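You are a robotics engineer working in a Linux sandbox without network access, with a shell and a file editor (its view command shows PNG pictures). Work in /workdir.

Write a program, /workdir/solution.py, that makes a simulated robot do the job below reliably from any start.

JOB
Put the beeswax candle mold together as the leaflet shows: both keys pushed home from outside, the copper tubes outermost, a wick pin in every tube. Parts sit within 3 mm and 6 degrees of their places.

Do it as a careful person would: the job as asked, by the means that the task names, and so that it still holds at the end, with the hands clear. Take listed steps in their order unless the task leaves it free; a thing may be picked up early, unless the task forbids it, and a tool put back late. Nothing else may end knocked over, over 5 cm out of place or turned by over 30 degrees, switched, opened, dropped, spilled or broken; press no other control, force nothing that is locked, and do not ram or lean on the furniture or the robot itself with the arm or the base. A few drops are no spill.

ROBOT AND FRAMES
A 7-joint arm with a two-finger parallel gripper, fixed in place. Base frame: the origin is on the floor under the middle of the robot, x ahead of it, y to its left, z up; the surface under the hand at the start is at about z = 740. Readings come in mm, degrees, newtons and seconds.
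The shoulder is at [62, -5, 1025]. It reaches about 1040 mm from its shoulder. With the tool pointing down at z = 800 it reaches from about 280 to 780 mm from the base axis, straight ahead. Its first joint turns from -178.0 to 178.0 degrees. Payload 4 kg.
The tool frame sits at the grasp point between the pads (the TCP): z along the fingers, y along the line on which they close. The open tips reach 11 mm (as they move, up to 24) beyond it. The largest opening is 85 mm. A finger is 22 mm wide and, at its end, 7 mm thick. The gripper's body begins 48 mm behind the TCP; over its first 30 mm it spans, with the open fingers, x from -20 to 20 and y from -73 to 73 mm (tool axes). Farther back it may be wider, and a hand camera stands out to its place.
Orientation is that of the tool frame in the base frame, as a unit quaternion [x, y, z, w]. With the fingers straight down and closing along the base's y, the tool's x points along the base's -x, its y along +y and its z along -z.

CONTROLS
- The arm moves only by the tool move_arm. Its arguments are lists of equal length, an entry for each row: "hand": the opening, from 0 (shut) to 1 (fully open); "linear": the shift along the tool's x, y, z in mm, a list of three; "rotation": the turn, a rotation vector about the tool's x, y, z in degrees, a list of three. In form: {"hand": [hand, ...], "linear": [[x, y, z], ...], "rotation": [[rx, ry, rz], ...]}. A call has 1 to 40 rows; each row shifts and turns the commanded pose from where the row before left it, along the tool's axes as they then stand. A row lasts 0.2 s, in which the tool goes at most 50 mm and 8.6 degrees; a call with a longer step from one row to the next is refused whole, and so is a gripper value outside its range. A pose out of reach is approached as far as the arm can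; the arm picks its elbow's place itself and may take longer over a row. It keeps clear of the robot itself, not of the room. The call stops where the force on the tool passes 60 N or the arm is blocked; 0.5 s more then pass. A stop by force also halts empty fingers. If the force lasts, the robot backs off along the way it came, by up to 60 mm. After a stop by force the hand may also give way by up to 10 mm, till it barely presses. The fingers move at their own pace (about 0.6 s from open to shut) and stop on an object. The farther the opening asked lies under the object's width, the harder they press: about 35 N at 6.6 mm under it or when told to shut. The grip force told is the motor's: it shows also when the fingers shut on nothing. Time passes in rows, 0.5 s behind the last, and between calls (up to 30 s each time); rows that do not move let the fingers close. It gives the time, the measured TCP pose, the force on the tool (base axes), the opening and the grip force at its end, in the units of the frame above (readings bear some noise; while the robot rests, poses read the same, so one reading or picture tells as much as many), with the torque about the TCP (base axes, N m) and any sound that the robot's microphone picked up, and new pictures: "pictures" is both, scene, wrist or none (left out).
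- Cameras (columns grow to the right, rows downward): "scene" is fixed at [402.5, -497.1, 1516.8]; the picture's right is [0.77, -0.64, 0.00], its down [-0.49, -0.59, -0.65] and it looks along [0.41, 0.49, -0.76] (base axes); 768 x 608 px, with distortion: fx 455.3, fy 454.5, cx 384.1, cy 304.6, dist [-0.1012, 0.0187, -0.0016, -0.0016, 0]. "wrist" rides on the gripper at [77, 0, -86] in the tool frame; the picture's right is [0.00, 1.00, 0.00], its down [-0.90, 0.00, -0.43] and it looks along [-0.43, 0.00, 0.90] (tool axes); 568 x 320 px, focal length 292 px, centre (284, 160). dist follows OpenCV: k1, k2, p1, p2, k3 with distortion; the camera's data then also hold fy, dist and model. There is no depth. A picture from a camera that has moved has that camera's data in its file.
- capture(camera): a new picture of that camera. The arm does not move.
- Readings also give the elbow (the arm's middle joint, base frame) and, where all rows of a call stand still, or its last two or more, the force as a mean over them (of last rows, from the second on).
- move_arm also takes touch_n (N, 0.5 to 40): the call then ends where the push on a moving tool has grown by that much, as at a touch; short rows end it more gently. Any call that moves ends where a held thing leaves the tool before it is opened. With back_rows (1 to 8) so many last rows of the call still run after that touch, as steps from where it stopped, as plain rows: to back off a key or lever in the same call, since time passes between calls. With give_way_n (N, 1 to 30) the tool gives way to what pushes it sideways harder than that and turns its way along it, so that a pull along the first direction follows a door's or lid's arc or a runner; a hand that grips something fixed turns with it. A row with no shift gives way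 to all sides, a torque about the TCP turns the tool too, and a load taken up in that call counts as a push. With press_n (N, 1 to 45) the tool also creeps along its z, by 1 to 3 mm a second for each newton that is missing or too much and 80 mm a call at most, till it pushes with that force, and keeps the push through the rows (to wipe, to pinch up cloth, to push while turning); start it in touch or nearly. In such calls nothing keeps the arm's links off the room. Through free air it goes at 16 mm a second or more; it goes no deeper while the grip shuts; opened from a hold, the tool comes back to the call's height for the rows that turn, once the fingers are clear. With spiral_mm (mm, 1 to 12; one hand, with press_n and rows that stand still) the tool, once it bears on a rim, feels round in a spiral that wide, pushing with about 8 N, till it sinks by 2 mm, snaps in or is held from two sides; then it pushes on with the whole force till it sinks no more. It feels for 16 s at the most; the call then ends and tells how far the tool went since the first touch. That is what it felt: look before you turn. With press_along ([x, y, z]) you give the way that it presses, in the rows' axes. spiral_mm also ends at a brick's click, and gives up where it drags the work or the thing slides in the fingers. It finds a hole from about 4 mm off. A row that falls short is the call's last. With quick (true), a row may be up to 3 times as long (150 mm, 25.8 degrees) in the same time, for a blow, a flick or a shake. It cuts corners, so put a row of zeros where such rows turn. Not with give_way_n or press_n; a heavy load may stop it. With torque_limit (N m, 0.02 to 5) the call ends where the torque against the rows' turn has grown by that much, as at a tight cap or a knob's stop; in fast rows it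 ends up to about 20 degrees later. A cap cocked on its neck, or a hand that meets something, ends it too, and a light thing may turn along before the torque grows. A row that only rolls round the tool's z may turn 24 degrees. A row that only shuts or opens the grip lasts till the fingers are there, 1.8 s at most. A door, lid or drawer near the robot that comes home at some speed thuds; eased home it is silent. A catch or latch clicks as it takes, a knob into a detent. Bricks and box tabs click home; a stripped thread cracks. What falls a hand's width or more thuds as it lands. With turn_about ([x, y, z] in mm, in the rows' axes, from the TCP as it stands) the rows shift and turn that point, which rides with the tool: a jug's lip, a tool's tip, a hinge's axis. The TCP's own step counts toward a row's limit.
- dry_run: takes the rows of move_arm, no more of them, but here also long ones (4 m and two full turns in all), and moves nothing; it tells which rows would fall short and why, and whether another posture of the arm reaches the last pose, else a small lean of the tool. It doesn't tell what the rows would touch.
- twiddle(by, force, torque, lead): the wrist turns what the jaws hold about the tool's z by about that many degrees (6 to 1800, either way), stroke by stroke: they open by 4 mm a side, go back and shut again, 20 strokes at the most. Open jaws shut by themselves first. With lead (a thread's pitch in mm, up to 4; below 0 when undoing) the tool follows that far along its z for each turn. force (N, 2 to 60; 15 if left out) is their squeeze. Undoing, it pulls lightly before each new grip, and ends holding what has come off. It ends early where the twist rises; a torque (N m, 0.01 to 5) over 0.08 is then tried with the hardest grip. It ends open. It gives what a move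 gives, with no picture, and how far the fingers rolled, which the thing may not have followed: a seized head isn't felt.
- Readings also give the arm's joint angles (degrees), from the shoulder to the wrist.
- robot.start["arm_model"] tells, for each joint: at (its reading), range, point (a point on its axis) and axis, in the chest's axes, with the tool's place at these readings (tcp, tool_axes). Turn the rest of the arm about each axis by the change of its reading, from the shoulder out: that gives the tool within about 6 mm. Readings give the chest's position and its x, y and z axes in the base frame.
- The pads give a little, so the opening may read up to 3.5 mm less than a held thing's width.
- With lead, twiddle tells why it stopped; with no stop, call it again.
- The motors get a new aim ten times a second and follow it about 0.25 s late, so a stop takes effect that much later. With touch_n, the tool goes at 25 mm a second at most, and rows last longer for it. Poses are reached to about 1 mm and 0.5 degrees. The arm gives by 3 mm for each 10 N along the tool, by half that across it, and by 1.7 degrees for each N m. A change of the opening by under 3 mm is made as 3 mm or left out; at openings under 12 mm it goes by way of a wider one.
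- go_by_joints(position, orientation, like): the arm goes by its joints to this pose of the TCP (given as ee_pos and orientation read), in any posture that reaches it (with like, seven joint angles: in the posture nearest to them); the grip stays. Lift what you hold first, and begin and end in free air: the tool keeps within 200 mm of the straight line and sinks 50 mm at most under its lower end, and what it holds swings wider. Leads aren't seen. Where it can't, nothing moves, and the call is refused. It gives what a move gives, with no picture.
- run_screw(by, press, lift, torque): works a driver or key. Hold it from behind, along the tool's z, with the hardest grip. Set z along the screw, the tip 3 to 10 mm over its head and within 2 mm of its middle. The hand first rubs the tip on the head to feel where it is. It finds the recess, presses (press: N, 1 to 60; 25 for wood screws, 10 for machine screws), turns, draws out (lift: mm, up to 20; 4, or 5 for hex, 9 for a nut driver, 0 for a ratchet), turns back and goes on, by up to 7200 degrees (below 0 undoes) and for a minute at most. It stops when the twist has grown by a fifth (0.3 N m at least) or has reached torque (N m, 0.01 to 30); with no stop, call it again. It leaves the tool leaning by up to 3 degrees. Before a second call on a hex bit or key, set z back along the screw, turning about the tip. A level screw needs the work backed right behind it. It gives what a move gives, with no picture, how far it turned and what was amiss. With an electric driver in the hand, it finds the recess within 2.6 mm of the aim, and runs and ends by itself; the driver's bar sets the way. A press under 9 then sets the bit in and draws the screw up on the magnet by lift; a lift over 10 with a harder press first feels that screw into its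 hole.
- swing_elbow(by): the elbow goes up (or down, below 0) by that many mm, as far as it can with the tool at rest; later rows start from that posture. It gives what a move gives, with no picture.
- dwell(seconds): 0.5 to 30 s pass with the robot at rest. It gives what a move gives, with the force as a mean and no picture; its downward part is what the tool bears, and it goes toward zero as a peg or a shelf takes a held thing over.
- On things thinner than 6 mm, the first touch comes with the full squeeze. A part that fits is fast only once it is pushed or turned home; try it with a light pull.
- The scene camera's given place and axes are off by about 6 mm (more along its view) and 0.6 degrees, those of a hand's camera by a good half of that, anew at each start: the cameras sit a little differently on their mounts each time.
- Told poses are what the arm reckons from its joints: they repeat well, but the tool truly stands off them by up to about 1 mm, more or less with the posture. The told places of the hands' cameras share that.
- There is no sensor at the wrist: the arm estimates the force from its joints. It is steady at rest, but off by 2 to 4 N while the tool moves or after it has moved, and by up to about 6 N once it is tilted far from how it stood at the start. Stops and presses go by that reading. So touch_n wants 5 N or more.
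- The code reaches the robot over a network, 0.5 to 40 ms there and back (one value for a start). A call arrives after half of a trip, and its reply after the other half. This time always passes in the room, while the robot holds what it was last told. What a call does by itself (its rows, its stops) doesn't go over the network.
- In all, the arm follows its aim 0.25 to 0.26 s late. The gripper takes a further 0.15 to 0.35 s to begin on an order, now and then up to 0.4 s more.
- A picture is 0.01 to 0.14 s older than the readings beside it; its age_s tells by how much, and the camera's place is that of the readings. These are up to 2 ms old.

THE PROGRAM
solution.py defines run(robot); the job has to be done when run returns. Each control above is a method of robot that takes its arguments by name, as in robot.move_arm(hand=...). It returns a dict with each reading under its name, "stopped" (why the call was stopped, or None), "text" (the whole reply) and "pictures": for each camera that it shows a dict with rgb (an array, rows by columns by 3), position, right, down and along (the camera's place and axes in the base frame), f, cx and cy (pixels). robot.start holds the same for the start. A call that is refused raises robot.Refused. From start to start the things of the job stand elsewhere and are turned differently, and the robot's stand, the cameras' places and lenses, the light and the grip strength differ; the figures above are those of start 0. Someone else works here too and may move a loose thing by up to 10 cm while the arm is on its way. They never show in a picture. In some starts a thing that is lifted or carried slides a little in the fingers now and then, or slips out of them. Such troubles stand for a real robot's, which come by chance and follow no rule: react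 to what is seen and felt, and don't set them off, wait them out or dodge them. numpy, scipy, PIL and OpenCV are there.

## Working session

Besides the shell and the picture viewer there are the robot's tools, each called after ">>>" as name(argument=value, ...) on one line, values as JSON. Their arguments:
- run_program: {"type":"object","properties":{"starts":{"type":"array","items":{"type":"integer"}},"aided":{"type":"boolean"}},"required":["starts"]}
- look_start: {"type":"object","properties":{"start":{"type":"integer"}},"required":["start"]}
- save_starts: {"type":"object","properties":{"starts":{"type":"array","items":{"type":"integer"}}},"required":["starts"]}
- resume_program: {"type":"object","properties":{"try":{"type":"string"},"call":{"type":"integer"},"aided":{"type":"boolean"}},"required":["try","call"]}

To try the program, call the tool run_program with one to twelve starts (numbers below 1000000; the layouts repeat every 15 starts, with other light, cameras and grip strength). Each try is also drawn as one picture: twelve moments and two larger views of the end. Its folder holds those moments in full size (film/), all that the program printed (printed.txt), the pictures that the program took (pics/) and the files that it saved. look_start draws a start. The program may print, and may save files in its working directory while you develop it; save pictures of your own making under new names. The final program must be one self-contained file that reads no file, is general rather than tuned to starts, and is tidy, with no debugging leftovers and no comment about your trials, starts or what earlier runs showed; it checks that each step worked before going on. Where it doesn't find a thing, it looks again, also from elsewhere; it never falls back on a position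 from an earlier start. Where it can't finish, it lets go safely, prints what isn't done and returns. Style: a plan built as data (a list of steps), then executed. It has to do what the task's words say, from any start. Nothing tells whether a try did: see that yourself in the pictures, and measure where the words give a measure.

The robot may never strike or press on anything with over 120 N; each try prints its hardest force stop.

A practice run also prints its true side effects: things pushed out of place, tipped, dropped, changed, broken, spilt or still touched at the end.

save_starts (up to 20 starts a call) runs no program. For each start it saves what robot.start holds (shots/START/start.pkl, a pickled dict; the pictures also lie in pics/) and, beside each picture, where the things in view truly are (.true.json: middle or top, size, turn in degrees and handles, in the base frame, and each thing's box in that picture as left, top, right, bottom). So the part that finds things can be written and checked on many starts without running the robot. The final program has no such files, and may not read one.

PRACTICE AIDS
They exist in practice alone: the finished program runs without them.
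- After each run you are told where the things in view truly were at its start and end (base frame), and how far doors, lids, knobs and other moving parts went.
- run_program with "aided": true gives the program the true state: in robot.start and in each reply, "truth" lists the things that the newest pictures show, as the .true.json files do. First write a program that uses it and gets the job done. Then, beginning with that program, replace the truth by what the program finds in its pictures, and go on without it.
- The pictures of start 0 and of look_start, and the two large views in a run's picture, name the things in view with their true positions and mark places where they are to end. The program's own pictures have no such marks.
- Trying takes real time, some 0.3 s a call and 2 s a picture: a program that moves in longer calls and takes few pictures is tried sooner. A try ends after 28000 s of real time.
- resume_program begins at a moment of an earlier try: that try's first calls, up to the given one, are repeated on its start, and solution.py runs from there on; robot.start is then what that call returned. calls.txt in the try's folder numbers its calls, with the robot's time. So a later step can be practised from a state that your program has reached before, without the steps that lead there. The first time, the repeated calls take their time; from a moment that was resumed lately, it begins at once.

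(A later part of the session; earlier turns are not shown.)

```bash
cd /workdir && wc -l src/*.py dev/*.py && cat src/00_head.py src/10_geometry.py src/20_parts.py
```

```text
   21 src/00_head.py
  194 src/10_geometry.py
  131 src/20_parts.py
  161 src/30_view.py
  212 src/35_find.py
  108 src/40_arm.py
  100 src/50_plan.py
   62 src/60_sight.py
   18 dev/climb_old.py
   22 dev/e1.py
   21 dev/e2.py
   39 dev/e3.py
   16 dev/e4.py
   21 dev/e5.py
    5 dev/head.py
   43 dev/lib.py
   12 dev/ls_true.py
   20 dev/m1.py
   17 dev/m2.py
   58 dev/m3.py
   39 dev/m4.py
   18 dev/m5.py
   12 dev/m6.py
  121 dev/meas.py
   15 dev/mont.py
    7 dev/sv.py
   22 dev/t1.py
   35 dev/t2.py
   13 dev/t3.py
   25 dev/t4.py
   17 dev/t5.py
    4 dev/t6.py
   13 dev/t7.py
   43 dev/xlib.py
 1665 total
"""Puts the candle mold together: strip, ends, top, keys, tubes, wick pins.

The hand camera finds the parts by fitting their known shapes to its pictures. Each step of PLAN looks at
its part, picks a grasp that suits both the part and its place, measures the part in the fingers, sets it
in under a force guard and checks the outcome in a new picture. Lengths are in mm, angles in degrees.
"""
import itertools
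from dataclasses import dataclass
from functools import cached_property, lru_cache

import cv2
import numpy as np
from scipy.ndimage import maximum_filter
from scipy.spatial import ConvexHull
from scipy.spatial.transform import Rotation


class Trouble(Exception):
    """Something did not go as meant; the step is tried afresh."""


# ---------------------------------------------------------------- poses

X, Y, Z = np.eye(3)
FAR = 1e4


def unit(v):
    v = np.asarray(v, float)
    return v / np.maximum(np.linalg.norm(v, axis=-1, keepdims=True), 1e-12)


def turn(axis, degrees):
    """Rotation matrix about an axis."""
    return Rotation.from_rotvec(unit(axis) * np.radians(degrees)).as_matrix()


def rotvec(R):
    return Rotation.from_matrix(R).as_rotvec(degrees=True)


def pose(p=(0, 0, 0), R=np.eye(3)):
    T = np.eye(4)
    T[:3, :3], T[:3, 3] = R, p
    return T


def spin(axis, degrees):
    return pose(R=turn(axis, degrees))


def flat(x, y, z, yaw):
    """Pose of a thing that stands level."""
    return pose((x, y, z), turn(Z, yaw))


def inv(T):
    return pose(-T[:3, :3].T @ T[:3, 3], T[:3, :3].T)


def apply(T, points):
    return np.asarray(points) @ T[:3, :3].T + T[:3, 3]


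def shifted(T, by):
    return pose(T[:3, 3] + by, T[:3, :3])


def nudged(T, d):
    """T shifted by d[:3] (mm) and turned about its own origin by d[3:] (radians), in the outer axes."""
    return pose(T[:3, 3] + d[:3], Rotation.from_rotvec(d[3:]).as_matrix() @ T[:3, :3])


def difference(A, B):
    """The nudge that takes B to A."""
    return np.r_[A[:3, 3] - B[:3, 3], np.radians(rotvec(A[:3, :3] @ B[:3, :3].T))]


def heading(v):
    return np.degrees(np.arctan2(v[1], v[0]))


def angle(a, b):
    return np.degrees(np.arccos(np.clip(unit(a) @ unit(b), -1, 1)))


def wrap(degrees):
    return (degrees + 180) % 360 - 180


def align(a, b):
    """The smallest rotation that takes direction a to direction b."""
    axis = np.cross(a, b)
    if np.linalg.norm(axis) < 1e-9:
        axis = np.cross(a, X if abs(unit(a)[0]) < 0.9 else Y)
    return turn(axis, angle(a, b))


# ---------------------------------------------------------------- shapes

def box(x, y, z):
    """Corners of a box; each argument is a range, or a full size about zero."""
    spans = [(-s / 2, s / 2) if np.isscalar(s) else s for s in (x, y, z)]
    return np.array(list(itertools.product(*spans)), float)


def ring(radius, z, x=0.0, y=0.0, sides=20):
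    a = np.arange(sides) * 2 * np.pi / sides
    return np.column_stack([x + radius * np.cos(a), y + radius * np.sin(a), np.full(sides, float(z))])


def lathe(*profile):
    """Corners of a convex turned body from (radius, z) pairs."""
    return np.vstack([ring(r, z) for r, z in profile])


def rectangle(dx, dy, z, x=0.0, y=0.0):
    return np.array([(x + a * dx / 2, y + b * dy / 2, z) for a, b in ((-1, -1), (1, -1), (1, 1), (-1, 1))], float)


class Solid:
    """A convex body: its corners, its faces as planes, and its edges."""

    def __init__(self, corners):
        hull = ConvexHull(corners)
        self.corners = hull.points[hull.vertices]
        planes = hull.equations[np.unique(hull.equations.round(4) + 0.0, axis=0, return_index=True)[1]]
        self.normals, self.offsets = planes[:, :3], planes[:, 3]
        self.centre = (self.corners.min(0) + self.corners.max(0)) / 2
        self.radius = np.linalg.norm(self.corners - self.centre, axis=1).max()
        self.facets = [(hull.points[s], e[:3]) for s, e in zip(hull.simplices, hull.equations)]
        self.edges = []
        for i, (simplex, neighbours) in enumerate(zip(hull.simplices, hull.neighbors)):
            for k, j in enumerate(neighbours):
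                n1, n2 = hull.equations[i, :3], hull.equations[j, :3]
                if j > i and n1 @ n2 < 0.9999:
                    self.edges.append((*hull.points[np.delete(simplex, k)], n1, n2))

    def distance(self, points):
        """Signed distance, understated beside edges and corners."""
        return (points @ self.normals.T + self.offsets).max(-1)

    def hides(self, points, eye):
        """Which of the points lie behind this body as seen from the eye."""
        at_point = points @ self.normals.T + self.offsets + 0.25
        at_eye = self.normals @ eye + self.offsets + 0.25
        with np.errstate(divide="ignore", invalid="ignore"):
            cut = at_point / (at_point - at_eye)
        enter = np.where(at_point > 0, np.where(at_eye > 0, 2.0, cut), 0.0).max(1)
        leave = np.where((at_eye > 0) & (at_point <= 0), cut, 1.0).min(1)
        return enter < leave


class Shape:
    """Convex pieces, each with a material, and the rims of their holes (corners, normal of the face)."""

    def __init__(self, pieces, rims=(), step=4.0):
        self.solids = [Solid(corners) for _, corners in pieces]
        self.materials = [material for material, _ in pieces]
        self.corners = np.vstack([s.corners for s in self.solids])
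        self.radius = np.linalg.norm(self.corners, axis=1).max()
        self.rims = [(np.asarray(corners, float), np.asarray(normal, float)) for corners, normal in rims]
        self.step = step

    def distance(self, points):
        return np.min([s.distance(points) for s in self.solids], axis=0)

    @cached_property
    def outline(self):
        """Points along all edges: place, tangent, the normals on both sides, and whether it is a crease."""
        rows = []
        edges = [(e, s) for s in self.solids for e in s.edges]
        edges += [((a, b, n, n), None) for c, n in self.rims for a, b in zip(c, np.roll(c, -1, 0))]
        for (a, b, n1, n2), solid in edges:
            count = max(1, int(np.linalg.norm(b - a) / self.step))
            points = a + np.outer((np.arange(count) + 0.5) / count, b - a)
            others = [s for s in self.solids if s is not solid]
            covered = np.zeros(count, int)
            if solid is not None and others:
                probes = points + 0.3 * unit([n1 + n2, n1 - n2, n2 - n1])[:, None]
                covered = (np.min([s.distance(probes) for s in others], axis=0) < 0).sum(0)
            crease = solid is None or n1 @ n2 < 0.8
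            rows += [np.r_[p, unit(b - a), n1, n2, crease] for p in points[covered == 0]]
            for p in points[(covered == 2) & crease]:
                buried = min(s.distance(p + 0.3 * unit(n1 - n2)) for s in others) < 0
                side, floor = (n2, -n1) if buried else (n1, -n2)
                rows.append(np.r_[p, unit(b - a), side, floor, True])
        rows = np.array(rows)
        return rows[:, :3], rows[:, 3:6], rows[:, 6:9], rows[:, 9:12], rows[:, 12] > 0

    @cached_property
    def skin(self):
        """Points spread evenly over the surface, just under it: place, normal and material."""
        facets = [(c, n, m) for s, m in zip(self.solids, self.materials) for c, n in s.facets]
        corners, normals, materials = (np.array(column) for column in zip(*facets))
        area = np.linalg.norm(np.cross(corners[:, 1] - corners[:, 0], corners[:, 2] - corners[:, 0]), axis=1)
        random = np.random.default_rng(0)
        i = random.choice(len(area), 600, p=area / area.sum())
        points = np.einsum("ij,ijk->ik", random.dirichlet(np.ones(3), len(i)), corners[i])
        keep = self.distance(points + 0.3 * normals[i]) > 0
        for rim, _ in self.rims:
            keep &= ((points < rim.min(0) - 0.5) | (points > rim.max(0) + 0.5)).any(1)
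        return (points - 0.8 * normals[i])[keep], normals[i][keep], materials[i][keep]

    @cached_property
    def cloud(self):
        """Points all over the surface, about one and a half steps apart, with the corners."""
        points = []
        for corners, _ in (facet for solid in self.solids for facet in solid.facets):
            count = int(np.linalg.norm(corners - np.roll(corners, 1, 0), axis=1).max() / self.step) + 1
            i, j = np.triu_indices(count + 1)
            points.append(np.column_stack([i, j - i, count - j]) @ corners / count)
        points = np.vstack(points)
        thinned = np.unique(np.floor(points / (1.5 * self.step)), axis=0, return_index=True)[1]
        return np.vstack([self.corners, points[thinned]]).astype(np.float32)


# ---------------------------------------------------------------- the things of the job

END_X = 118.0
TUBE_X = (np.arange(6) - 2.5) * 32.0
RACK_HOLES = [(x, y) for x in (-105.0, -40.0) for y in (-70.0, 0.0, 70.0)]
PIN_HOLES = [(x, y) for x in (40.0, 105.0) for y in (-70.0, 0.0, 70.0)]
SOCKETS = [(-5.0, -72.0), (95.0, -72.0)]
TRAY_HEIGHT = 8.0
RACK_HEIGHT = 43.6


def tube_shape(metal):
    return Shape([(metal, lathe((14.2, 54), (14.2, 40))), (metal, lathe((11.1, 40), (9.35, -38), (3.55, -54)))],
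                 [(ring(10.1, 54), Z)], step=3.0)


def pin_shape():
    fin = np.vstack([box(17, 2.4, (26, 30.5)), rectangle(6, 2.4, 19)])
    cross = [("brass", c @ turn(Z, a)) for a in (0, 90) for c in (box(26, 2.4, (30.5, 33)), fin)]
    return Shape([("red", lathe((5.6, 55.5), (7.4, 52.3), (7.4, 33))),
                  ("brass", np.vstack([ring(1.55, z, sides=6) for z in (-55.5, 30.5)]))] + cross, step=2.5)


def end_shape():
    hole = np.array([(0, -5.7, 38.4), (0, 5.7, 38.4), (0, 5.7, 51.1), (0, -5.7, 51.1)])
    return Shape([("wood", box(14, 56, (-51, 25))),
                  ("wood", np.vstack([box(14, 36, (25, 62.5)), rectangle(9, 28, 67)])),
                  ("wood", np.vstack([box(14, 36, (-63, -51)), rectangle(9, 30, -67)]))],
                 [(hole + 7 * s * X, s * X) for s in (-1, 1)], step=3.0)


SHAPES = {
    "base": Shape([("wood", box(290, 90, 24))],
                  [(rectangle(197.8, 31.7, 12), Z)] + [(rectangle(15.2, 37.2, 12, s * END_X), Z) for s in (-1, 1)]),
    "strip": Shape([("rubber", box(196, 30, 20))], [(ring(9.7, 10, x), Z) for x in TUBE_X]),
    "end": end_shape(),
    "top": Shape([("wood", box(290, 56, 14))],
                 [(c, s * Z) for s in (-1, 1) for c in [ring(11.8, 7 * s, x) for x in TUBE_X]
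                  + [rectangle(15.4, 37.4, 7 * s, x) for x in (-END_X, END_X)]]),
    "key": Shape([("cream", box((3, 24), 18, (-10, 9.6))),
                  ("cream", np.vstack([box((-18, 3), 10.3, (-10, 1.1)), box((-24, -23), 6, (-8, -1))]))], step=2.0),
    "pewter": tube_shape("pewter"),
    "copper": tube_shape("copper"),
    "pin": pin_shape(),
    "tray": Shape([("slate", box(299.5, 209.5, (0, TRAY_HEIGHT)))]
                  + [("pine", box(60, 38, (8, 26)) + (x, y, 0)) for x, y in SOCKETS]
                  + [("pine", box(8, 60, (8, 16.5)) + (x, 67, 0)) for x in (-96, 96)], step=6.0),
    "rack": Shape([("slate", box(279.5, 209.5, (0, TRAY_HEIGHT))),
                   ("pine", box((-130, -15), 190, (8, RACK_HEIGHT))), ("pine", box((20, 125), 190, (8, 58)))],
                  [(ring(11.3, RACK_HEIGHT, x, y, 12), Z) for x, y in RACK_HOLES], step=6.0),
    "leaflet": Shape([("white", box((0, 3), 410, (0, 298)) @ turn(Y, 30).T + (-94, 0, 1.5)),
                      ("white", box(188, 410, (0, 2)))], step=10.0),
    "bin": Shape([("laundry", np.vstack([ring(22, z, x, y, 8) for z, grow in ((0, 0), (90, 10))
                                         for x, y, _ in rectangle(180 + 2 * grow, 240 + 2 * grow, 0)]))], step=10.0),
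}

# The ways each thing can rest, as turns from upright; things that stay where they are only stand level.
UPRIGHT = np.eye(3)
STANCES = {"strip": [UPRIGHT, turn(X, 90)], "top": [UPRIGHT], "end": [UPRIGHT, turn(Y, 90)],
           "key": [UPRIGHT, turn(X, 90), turn(X, -90), turn(Y, -16) @ turn(X, 180), turn(Y, 90)],
           "pewter": [UPRIGHT, turn(Y, 25), turn(Y, 86.5), turn(Y, 180)], "pin": [UPRIGHT, turn(Y, 85) @ turn(Z, 45)]}
STANCES["copper"] = STANCES["pewter"]
ROUND = ("pewter", "copper", "pin")
INVENTORY = {"base": 1, "rack": 1, "leaflet": 1, "top": 1, "end": 2, "strip": 1, "tray": 1, "bin": 1,
             "pin": 6, "pewter": 4, "copper": 2, "key": 2}
HALF_TURN = [np.eye(4), spin(Z, 180)]
SYMMETRY = {"base": HALF_TURN, "strip": HALF_TURN, "top": HALF_TURN, "end": HALF_TURN, "bin": HALF_TURN,
            "pin": [spin(Z, a) for a in range(0, 360, 90)]}

# Ranges of red over green, blue over green and brightness, as logarithms and relative to the table's.
COLOURS = {"table": ((-0.04, 0.07), (-0.25, 0.08), (-0.5, 0.3)), "pine": ((-0.03, 0.25), (-1.8, -0.07), (-1.3, 0.2)),
           "cream": ((-0.16, 0.1), (-0.6, 0.27), (-1.0, 0.5)), "wood": ((0.27, 0.95), (-1.6, 0.2), (-2.4, -0.2)),
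           "copper": ((0.2, 0.95), (-2.2, 0.1), (-2.4, 0.2)), "red": ((0.8, 2.0), (-1.6, 0.6), (-1.5, 0.0)),
           "pewter": ((-0.55, -0.09), (0.17, 0.85), (-0.9, 0.4)), "slate": ((-0.55, 0.05), (0.2, 0.9), (-2.4, -0.45)),
           "rubber": ((-0.06, 0.45), (0.1, 0.9), (-2.7, -1.35)), "white": ((-0.4, -0.06), (0.17, 0.7), (-0.8, 0.5)),
           "laundry": ((-1.8, -0.05), (-0.4, 0.7), (-1.6, 0.5))}


def apart(kind, poses, T):
    """How far any corner of a thing at each of these poses is from where T puts it, symmetry allowed for."""
    corners = SHAPES[kind].corners
    marks = box(*np.column_stack([corners.min(0), corners.max(0)])) * ((0, 0, 1) if kind in ROUND else 1)
    placed = marks @ poses[..., :3, :3].mT + poses[..., None, :3, 3]
    return np.min([np.linalg.norm(placed - apply(T @ S, marks), axis=-1).max(-1)
                   for S in SYMMETRY.get(kind, [np.eye(4)])], axis=0)


@dataclass(eq=False)
class Thing:
    kind: str
    pose: np.ndarray
    place: np.ndarray = None  # its pose relative to the base, once it belongs to the mold

    @property
    def shape(self):
        return SHAPES[self.kind]

    @property
    def body(self):
        return self.shape, self.pose


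# ---------------------------------------------------------------- the hand

def tip_reach(width):
    """How far the finger tips stand beyond the TCP at this opening."""
    return np.sqrt(57.15 ** 2 - (width / 2 - 4.9) ** 2) - 32.6


@lru_cache(maxsize=None)
def finger_shape(width):
    """Both fingers in the tool frame at an opening in whole mm."""
    def link(half, *outline):
        return np.array([(x, y, z) for x in (-half, half) for y, z in outline], float)

    y, z = width / 2, tip_reach(width)
    elbow = 54 + 0.2 * width
    finger = [link(11, (y, z - 38), (y, z - 3), (y + 7, z - 3), (y + 7, z - 38)),
              link(8, (y, z - 3), (y, z), (y + 7, z), (y + 7, z - 3)),
              link(8, (y + 7, z - 42), (y + 7, z - 6.5), (y + 13.5, z - 6.5), (y + 13.5, z - 42)),
              link(14, (y + 1, z - 38), (y + 15, z - 38), (y + 32, z - 46), (y + 32, z - 58), (y + 1, z - 54)),
              link(14, (y + 19, z - 52), (y + 32, z - 48), (elbow + 2, -64), (elbow, -88), (30, -92)),
              link(20, (y + 1, z - 42), (y + 14, z - 42), (22, -80), (5, -80))]
    return Shape([("hand", c * (1, s, 1)) for c in finger for s in (-1, 1)])


WRIST = Shape([("hand", c) for c in (
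    box(40, 84, (-80, -52)), lathe((42, -76), (44, -140)), lathe((48, -140), (50, -360)),
    box((66, 106), 40, (-122, -86)), box((40, 100), 96, (-200, -122)), box((-76, -40), 44, (-140, -88)))], step=8.0)
```

```bash
cd /workdir && cat src/30_view.py src/35_find.py
```

```text
# ---------------------------------------------------------------- pictures

def way(vectors, count):
    """Sorts lines in a picture by their direction into so many classes."""
    return np.rint(np.arctan2(vectors[:, 1], vectors[:, 0]) * count / np.pi).astype(int) % count


class View:
    """A picture of the hand camera. `mount` is a one-item list with the camera's true place on its told one."""

    def __init__(self, picture, tool, width, mount):
        self.rgb, self.f = picture["rgb"], picture["f"]
        self.centre = np.array([picture["cx"], picture["cy"]]) - 0.5
        if "dist" in picture:
            lens = np.array([[self.f, 0, self.centre[0]], [0, picture["fy"], self.centre[1]], Z])
            self.rgb = cv2.undistort(self.rgb, lens, np.array(picture["dist"]), None, lens * (1, self.f / lens[1, 1], 1))
        axes = np.column_stack([picture[k] for k in ("right", "down", "along")])
        self.told = pose(picture["position"], Rotation.from_matrix(axes).as_matrix())
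        self.size = np.array(self.rgb.shape[1::-1])
        self.tool, self.width, self.mount = tool, width, mount
        self.patches, self.maps = {}, {}

    @property
    def camera(self):
        return self.told @ self.mount[0]

    def project(self, points):
        """Pixel and depth of points given in the base frame."""
        q = apply(inv(self.camera), points)
        return q[..., :2] / np.maximum(q[..., 2:], 1.0) * self.f + self.centre, q[..., 2]

    def may_show(self, centres, radius):
        pixels, depth = self.project(centres)
        slack = 0.7 * radius * self.f / np.maximum(depth, 1)[..., None]
        return (depth > 20) & (np.abs(pixels - self.centre) < self.size / 2 + slack).all(-1)

    def rays(self, pixels):
        return np.insert((pixels - self.centre) / self.f, 2, 1.0, axis=-1) @ self.camera[:3, :3].T

    def at_height(self, pixels, z):
        rays, eye = self.rays(pixels), self.camera[:3, 3]
        return eye + rays * (z - eye[2]) / np.minimum(rays[..., 2:], -1e-3)

    @cached_property
    def lab(self):
        lab = cv2.cvtColor(self.rgb.astype(np.float32) / 255, cv2.COLOR_RGB2Lab)
        return cv2.GaussianBlur(lab * np.float32([1, 0.7, 0.7]), (0, 0), 0.6)

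    @cached_property
    def tones(self):
        """Each pixel's two colour ratios and its brightness, as logarithms and relative to the table's."""
        r, g, b = np.moveaxis(np.log(cv2.GaussianBlur(self.rgb.astype(np.float32), (0, 0), 0.8) + 6), -1, 0)
        tones, table = np.stack([r - g, b - g, (r + g) / 2], -1), np.float32([0.23, -0.41, 5.1])
        for spread in ((0.11, 0.15, 0.45), (0.05, 0.08, 0.3)):
            like = tones[::2, ::2][(np.abs(tones[::2, ::2] - table) < spread).all(-1)]
            table = np.median(like, axis=0) if len(like) > 500 else table
        return tones - table

    def colour(self, material):
        """How well each pixel's colour suits the material, from 0 to 1."""
        if material not in self.maps:
            low, high = np.float32(COLOURS[material]).T
            inside = np.minimum(self.tones - low, high - self.tones) / np.float32([0.04, 0.1, 0.2])
            self.maps[material] = np.clip(inside.min(-1) + 0.5, 0, 1)
            if material == "cream":
                paleness, table = self.tones[..., 2] - 3 * self.tones[..., 0], self.colour("table")
                around = cv2.blur(paleness * table, (121, 121)) / (cv2.blur(table, (121, 121)) + 0.1)
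                self.maps[material] *= np.clip((paleness - around) / 0.18, 0.4, 1)
        return self.maps[material]

    @cached_property
    def strokes(self):
        """For each of eight directions, how near each pixel is to an edge that runs that way, from 0 to 255."""
        dy, dx = np.gradient(self.lab, axis=(0, 1))
        across = [np.linalg.norm(dy * np.float32(np.cos(a)) - dx * np.float32(np.sin(a)), axis=2)
                  for a in np.arange(8) * np.pi / 8]
        lines = [np.clip((across[k] - across[k - 4] - 0.6) / 2, 0, 1) for k in range(8)]
        return np.uint8(255 * np.minimum([2.2 * cv2.GaussianBlur(line, (0, 0), 3) for line in lines], 1))

    def patch(self, solid, T):
        """The window of the picture that a convex body covers, and its depth there."""
        pixels, depth = self.project(apply(T, solid.corners))
        low, high = np.clip([pixels.min(0) - 1, pixels.max(0) + 2], 0, self.size).astype(int)
        if depth.max() < 1 or (high <= low).any():
            return None
        rays = self.rays(np.stack(np.meshgrid(np.arange(low[0], high[0]), np.arange(low[1], high[1])), -1))
        slope = np.tensordot((solid.normals @ T[:3, :3].T).astype(np.float32), rays.astype(np.float32), (1, 2))
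        gap = solid.normals @ apply(inv(T), self.camera[:3, 3]) + solid.offsets
        with np.errstate(divide="ignore", invalid="ignore"):
            cut = -gap.astype(np.float32)[:, None, None] / slope
        enter, leave = np.where(slope < 0, cut, 0).max(0), np.where(slope > 0, cut, FAR).min(0)
        return np.s_[low[1]:high[1], low[0]:high[0]], np.where(enter < leave, enter, FAR)

    def render(self, bodies):
        """Depth picture of (shape, pose) pairs."""
        depth = np.full(self.rgb.shape[:2], FAR, np.float32)
        for shape, T in bodies:
            key = (id(shape), (inv(self.camera) @ T).round(3).tobytes())
            if key not in self.patches:
                self.patches[key] = [p for p in (self.patch(s, T) for s in shape.solids) if p]
            for window, patch in self.patches[key]:
                np.minimum(depth[window], patch, out=depth[window])
        return depth

    def cover(self, bodies, masked=()):
        """Depth from which on the bodies and the fingers hide what lies behind, with a margin round them.
        Where the masked bodies show, nothing counts as seen."""
        fingers = self.render([(finger_shape(round(self.width)), self.tool)])
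        depth = np.minimum(cv2.erode(fingers, np.ones((11, 11))), cv2.erode(self.render(bodies), np.ones((3, 3))) + 4)
        depth[cv2.erode(self.render(masked), np.ones((5, 5))) < FAR] = 0
        depth[:3], depth[-3:], depth[:, :3], depth[:, -3:] = 0, 0, 0, 0
        return depth

    def seen(self, points, cover):
        """Which points are in plain view, and their pixels."""
        pixels, depth = self.project(points)
        whole = np.clip(np.rint(pixels), 0, self.size - 1).astype(int)
        return (depth > 20) & (depth < cover[whole[..., 1], whole[..., 0]]), pixels, whole

    def edges(self, shape, T, cover):
        """The shape's visible edge points: in the base frame, as pixels, and the edges' normals in the picture."""
        points, tangents, n1, n2, crease = shape.outline
        eye = apply(inv(T), self.camera[:3, 3])
        towards = unit(eye - points)
        a, b = (towards * n1).sum(1), (towards * n2).sum(1)
        i = np.flatnonzero(((a > 0) != (b > 0)) | (crease & (a > 0.1) & (b > 0.1)))
        i = i[self.seen(apply(T, points[i]), cover)[0]]
        for solid in shape.solids:
            i = i[~solid.hides(points[i], eye)]
        world = apply(T, points[i])
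        pixels = self.project(world)[0]
        along = self.project(apply(T, points[i] + 0.1 * tangents[i]))[0] - pixels
        return world, pixels, unit(along)[:, ::-1] * (1, -1)

    def nearest_edge(self, pixels, normals, reach):
        """Along each normal, the distance to the likeliest edge within reach (pixels) and its contrast."""
        steps = np.arange(-reach - 1, reach + 1.01, 0.5)
        profile = 0
        for side in (-1, 0, 1):
            grid = pixels[:, None] + steps[:, None] * normals[:, None] + side * normals[:, None, ::-1] * (1, -1)
            profile = profile + cv2.remap(self.lab, grid.astype(np.float32), None, cv2.INTER_CUBIC,
                                          borderMode=cv2.BORDER_REPLICATE) / 3
        slope = np.linalg.norm(profile[:, 2:] - profile[:, :-2], axis=2)
        before, here, after, steps = slope[:, :-2], slope[:, 1:-1], slope[:, 2:], steps[2:-2]
        merit = (here >= before) * (here > after) * np.minimum(here, 8) * np.exp(-(steps / reach) ** 2)
        best = np.arange(len(pixels)), merit.argmax(1)
        shift = (before - after)[best] / np.minimum((before - 2 * here + after)[best], -1e-6)
        return steps[best[1]] + 0.25 * np.clip(shift, -2, 2), here[best] * (merit[best] > 0)

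    def misfit(self, shape, T, cover, reach):
        """For each visible edge point: its place, its distance from the picture's edge (pixels), how that
        shrinks as the point moves, the contrast of that edge, and which of four ways it runs."""
        world, pixels, normals = self.edges(shape, T, cover)
        if not len(world):
            return world, np.zeros(0), world, np.zeros(0), np.zeros(0, int)
        offset, contrast = self.nearest_edge(pixels, normals, reach)
        q = apply(inv(self.camera), world)
        slope = np.column_stack([normals, -(normals * q[:, :2]).sum(1) / q[:, 2]]) * self.f / q[:, 2:]
        return world, offset, slope @ self.camera[:3, :3].T, contrast, way(normals, 4)


# ---------------------------------------------------------------- finding and fitting
# A "look" is a view together with its cover: the depth from which on other things hide what lies behind.

def stiffness(shift, tilt, axes=np.eye(3)):
    """How firmly a pose is believed, from its likely errors along (mm) and about (degrees) the axes."""
    spread = np.r_[np.broadcast_to(shift, 3), np.radians(np.broadcast_to(tilt, 3))]
    frame = np.kron(np.eye(2), axes)
    return frame @ np.diag(spread ** -2.0) @ frame.T


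LEVEL = stiffness((20, 20, 0.5), (0.1, 0.1, 10))
LOOSE = stiffness(8, 12)
SURE = {"pin": 0.4}


def fit(T, members, belief, reaches=(4, 3, 2, 1.5, 1.5), mount=None):
    """Moves a rigid group from T till its edges lie on those of the pictures. Each member is a shape, its pose
    in the group and its looks. With `mount`, the camera's place on the hand is corrected too."""
    expected = T
    for reach in reaches:
        normal, pull = np.zeros((12, 12)), np.zeros(12)
        normal[:6, :6], normal[6:, 6:] = belief, stiffness(4, 0.4) if mount else stiffness(1e-4, 1e-4)
        pull[:6] = belief @ difference(expected, T)
        if mount:
            pull[6:] = normal[6:, 6:] @ difference(np.eye(4), mount[0])
        for shape, place, looks in members:
            for view, cover in looks:
                points, offset, slope, contrast, _ = view.misfit(shape, T @ place, cover, reach)
                axes, eye = view.camera[:3, :3], view.camera[:3, 3]
                rates = np.hstack([slope, np.cross(points - T[:3, 3], slope),
                                   -slope @ axes, -np.cross(points - eye, slope) @ axes])
                weight = np.clip((contrast - 0.8) / 4, 0, 1) / (1 + (4 * offset / reach) ** 2)
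                normal += rates.T @ (rates * weight[:, None])
                pull += rates.T @ (weight * offset)
        change = np.linalg.solve(normal, pull)
        T = nudged(T, change[:6])
        if mount:
            mount[0] = nudged(mount[0], change[6:])
    return T


def colour_votes(shape, poses, view, cover):
    """For each pose, how many skin points show their own colour in the view, and how many are to be seen."""
    points, normals, materials = shape.skin
    votes = np.zeros((2, len(poses)))
    for material in sorted(set(materials) & set(COLOURS)):
        own = np.flatnonzero(materials == material)[:60]
        world = points[own] @ poses[:, :3, :3].mT + poses[:, None, :3, 3]
        facing = ((view.camera[:3, 3] - world) * (normals[own] @ poses[:, :3, :3].mT)).sum(-1) > 0
        seen, _, whole = view.seen(world, cover)
        votes += [(view.colour(material)[whole[..., 1], whole[..., 0]] * (seen & facing)).sum(1), (seen & facing).sum(1)]
    return votes


def edge_votes(agreement, seen, groups, count):
    """As colour_votes, for edges: sums in groups of four ways to a pose, so that short edges count too."""
    total, number = (np.bincount(groups, w, 4 * count).reshape(count, 4) for w in (agreement * seen, seen))
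    return np.array([(total / np.sqrt(number + 3)).sum(1), (number / np.sqrt(number + 3)).sum(1)])


def likeness(shape, poses, looks):
    """A quick measure of how well each of many poses explains the pictures."""
    points, tangents, n1, n2, crease = (column[::1 + len(shape.outline[0]) // 300] for column in shape.outline)
    colours, edges = np.zeros((2, 2, len(poses)))
    world, ahead = (p @ poses[:, :3, :3].mT + poses[:, None, :3, 3] for p in (points, points + tangents))
    for view, cover in looks:
        shown = view.may_show(poses[:, :3, 3], shape.radius)
        colours[:, shown] += colour_votes(shape, poses[shown], view, cover)
        eyes = np.einsum("ni,nij->nj", view.camera[:3, 3] - poses[:, :3, 3], poses[:, :3, :3])
        a, b = (eyes @ n.T > (points * n).sum(1) for n in (n1, n2))
        k, i = np.nonzero(((a != b) | (crease & a & b)) & shown[:, None])
        seen, pixels, whole = view.seen(world[k, i], cover)
        ways = way(view.project(ahead[k, i])[0] - pixels, 8)
        edges += edge_votes(view.strokes[ways, whole[:, 1], whole[:, 0]] / 255, seen, 4 * k + ways // 2, len(poses))
    return edges[0] / (edges[1] + 5) * (0.2 + colours[0] / (colours[1] + 5))


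def quality(shape, T, looks):
    """How well the pictures bear out the shape at this pose, from 0 to 1."""
    colours, edges = np.zeros((2, 2, 1))
    for view, cover in looks:
        colours += colour_votes(shape, T[None], view, cover)
        _, offset, _, contrast, ways = view.misfit(shape, T, cover, 2)
        edges += edge_votes(np.clip((contrast - 0.7) / 2, 0, 1) * np.exp(-(offset / 1.2) ** 2), np.ones(len(ways)), ways, 1)
    return (edges[0] / (edges[1] + 3) * np.minimum(1, 0.1 + 1.5 * colours[0] / (colours[1] + 1))).item()


def colour_map(material, points, looks):
    """How well the pictures agree on the material at each of these points; 0.3 where none shows it."""
    votes = np.zeros((2,) + points.shape[:-1], np.float32)
    for view, cover in looks:
        seen, _, whole = view.seen(points, cover)
        votes += [seen * view.colour(material)[whole[..., 1], whole[..., 0]], seen]
    return (votes[0] + 0.1) / (votes[1] + 0.33)


def grid(low, high, cell):
    axes = [np.arange(a, b, cell) for a, b in zip(low[:2], high[:2])]
    return np.stack(np.meshgrid(*axes, [0.0], indexing="ij"), -1)[:, :, 0]


def guesses(kind, looks, area, floor):
    """Resting poses within an area (a Solid) at which the pictures show the thing's colours."""
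    shape = SHAPES[kind]
    cell = float(np.clip(shape.radius / 18, 3.5, 8))
    border = int(shape.radius / cell) + 4
    ground = grid(area.corners.min(0) - border * cell, area.corners.max(0) + border * cell, cell)
    centres = ground[border:-border, border:-border]
    outside = area.distance(centres + floor * Z) > 0
    layer = lru_cache(maxsize=None)(lambda material, z: colour_map(material, ground + z * Z, looks))

    def correlate(points, materials):
        total = np.zeros(outside.shape, np.float32)
        for (x, y, z), material in zip(points, materials):
            i, j = round(x / cell) + border, round(y / cell) + border
            total += layer(material, 10 * round(z / 10))[i:i + total.shape[0], j:j + total.shape[1]]
        return total / len(points)

    found = []
    points, normals, materials = shape.skin
    shown = sorted(set(materials) & set(COLOURS))
    for stance in STANCES.get(kind, [UPRIGHT]):
        height = floor - (shape.corners @ stance[2]).min()
        own = np.concatenate([np.flatnonzero((normals @ stance[2] > -0.1) & (materials == m))[:60 // len(shown)]
                              for m in shown])
        body = points[own] @ stance.T + height * Z
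        halo = body + unit(body * (1, 1, 0) / (np.ptp(body, axis=0) + 1) ** 2) * np.ptp(body, axis=0)[:2].min()
        halo = np.clip(halo, body.min(0) - (9, 9, 0), body.max(0) + (9, 9, 0))
        is_round = kind in ROUND and abs(stance[2, 2]) > 0.99
        yaws = np.arange(0, 1 if is_round else 360, np.degrees(1.6 * cell / np.linalg.norm(body[:, :2], axis=1).max()))
        scores = np.array([correlate(body @ R.T, materials[own]) - 0.4 * correlate(halo[::2] @ R.T, materials[own[::2]]) - outside
                           for R in (turn(Z, yaw) for yaw in yaws)])
        peaks = np.argwhere((scores > 0.2) & (scores >= maximum_filter(scores, 3, mode="wrap")))
        found += [pose(centres[i, j] + height * Z, turn(Z, yaws[k]) @ stance)
                  for k, i, j in peaks[np.argsort(-scores[tuple(peaks.T)])[:400]]]
    return found


def best_apart(kind, scores, poses, count):
    """The best poses, without those that nearly repeat a better one."""
    poses, kept = np.array(poses).reshape(-1, 4, 4)[np.argsort(-np.array(scores))], []
    while len(poses) and len(kept) < count:
        kept.append(poses[0])
        poses = poses[apart(kind, poses, poses[0]) > 8]
    return kept


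def buried(shape, poses, bodies):
    """For each pose, the share of the shape that would be inside other bodies."""
    points = shape.skin[0][:40] @ poses[..., :3, :3].mT + poses[..., None, :3, 3]
    inside = np.zeros(points.shape[:-1], bool)
    for other, T in bodies:
        near = np.linalg.norm(points - T[:3, 3], axis=-1) < other.radius
        inside[near] |= other.distance(apply(inv(T), points[near])) < -1
    return inside.mean(-1)


def clash(kind, T, others):
    """Whether a thing at T would take the room of one of its kind at any of the other poses."""
    shape = SHAPES[kind]
    return any(apart(kind, T, U) < 20 or buried(shape, T, [(shape, U)]) > 0.05 for U in others)


def stirred(kind, poses, copies, random):
    """The poses, and copies of them that are shifted and turned a little at random."""
    corners, free = SHAPES[kind].corners, kind in STANCES
    lever = np.array([np.linalg.norm(np.cross(corners, axis), axis=1).max() for axis in (X, Y, Z)])
    poses = np.repeat(np.reshape(poses, (-1, 4, 4)), copies, axis=0)
    steps = random.normal(size=(len(poses), 6)) * random.uniform(0.2, 1.3, (len(poses), 1))
    steps[::copies] = 0
    shifts = steps[:, :3] * (3 + 0.05 * free * np.ptp(corners, axis=0))
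    poses[:, :3, 3] += np.einsum("nij,nj->ni", poses[:, :3, :3], shifts) * (1, 1, 0.7 * free)
    turns = steps[:, 3:] * np.minimum(5 / lever, 0.17) * (free, free, 1)
    poses[:, :3, :3] = poses[:, :3, :3] @ Rotation.from_rotvec(turns).as_matrix()
    return poses


def search(kind, views, bodies, masked, area, floor, count, hints=()):
    """Up to `count` things of a kind among known bodies, as pairs of quality and pose, best first."""
    shape, looks = SHAPES[kind], [(view, view.cover(bodies, masked)) for view in views]
    belief, random = stiffness((8, 8, 3), 10) if kind in STANCES else LEVEL, np.random.default_rng(0)
    queue = np.array(guesses(kind, looks, area, floor)).reshape(-1, 4, 4)
    queue = queue[buried(shape, queue, bodies) < 0.5]
    queue = best_apart(kind, likeness(shape, queue, looks), queue, 300)
    tried, found = [], []
    for _ in range(2 + count):
        batch, queue = queue[:12], queue[12:]
        for _ in range(3):
            batch = stirred(kind, batch, 20, random)
            batch = batch[likeness(shape, batch, looks).reshape(-1, 20).argmax(1) + np.arange(0, len(batch), 20)]
        for T in [*batch, *hints, *stirred(kind, [T for score, T in found if score < 0.78], 4, random)]:
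            near = [look for look in looks if look[0].may_show(T[:3, 3], shape.radius)]
            T = fit(T, [(shape, np.eye(4), near)], belief, (6, 5, 4, 3, 2, 1.5))
            tried.append((quality(shape, T, near), T))
        found, hints = [], ()
        for score, T in sorted(tried, key=lambda pair: -pair[0]):
            if score > 0.25 and len(found) < count and not clash(kind, T, [U for _, U in found]):
                found.append((score, T))
        sure = [T for score, T in found if score > SURE.get(kind, 0.66)]
        if len(sure) == count:
            break
        queue = [T for T in queue if not clash(kind, T, sure)]
    return found


def table_top(looks, height):
    """The table's outline, a little widened, as a tall Solid."""
    ground = grid((200, -800), (1050, 900), 10) + height * Z
    wood = cv2.morphologyEx(np.uint8(colour_map("table", ground, looks) > 0.6), cv2.MORPH_OPEN, np.ones((3, 3)))
    return Solid((ground[wood > 0][:, None] + box(30, 30, 600)).reshape(-1, 3))
```

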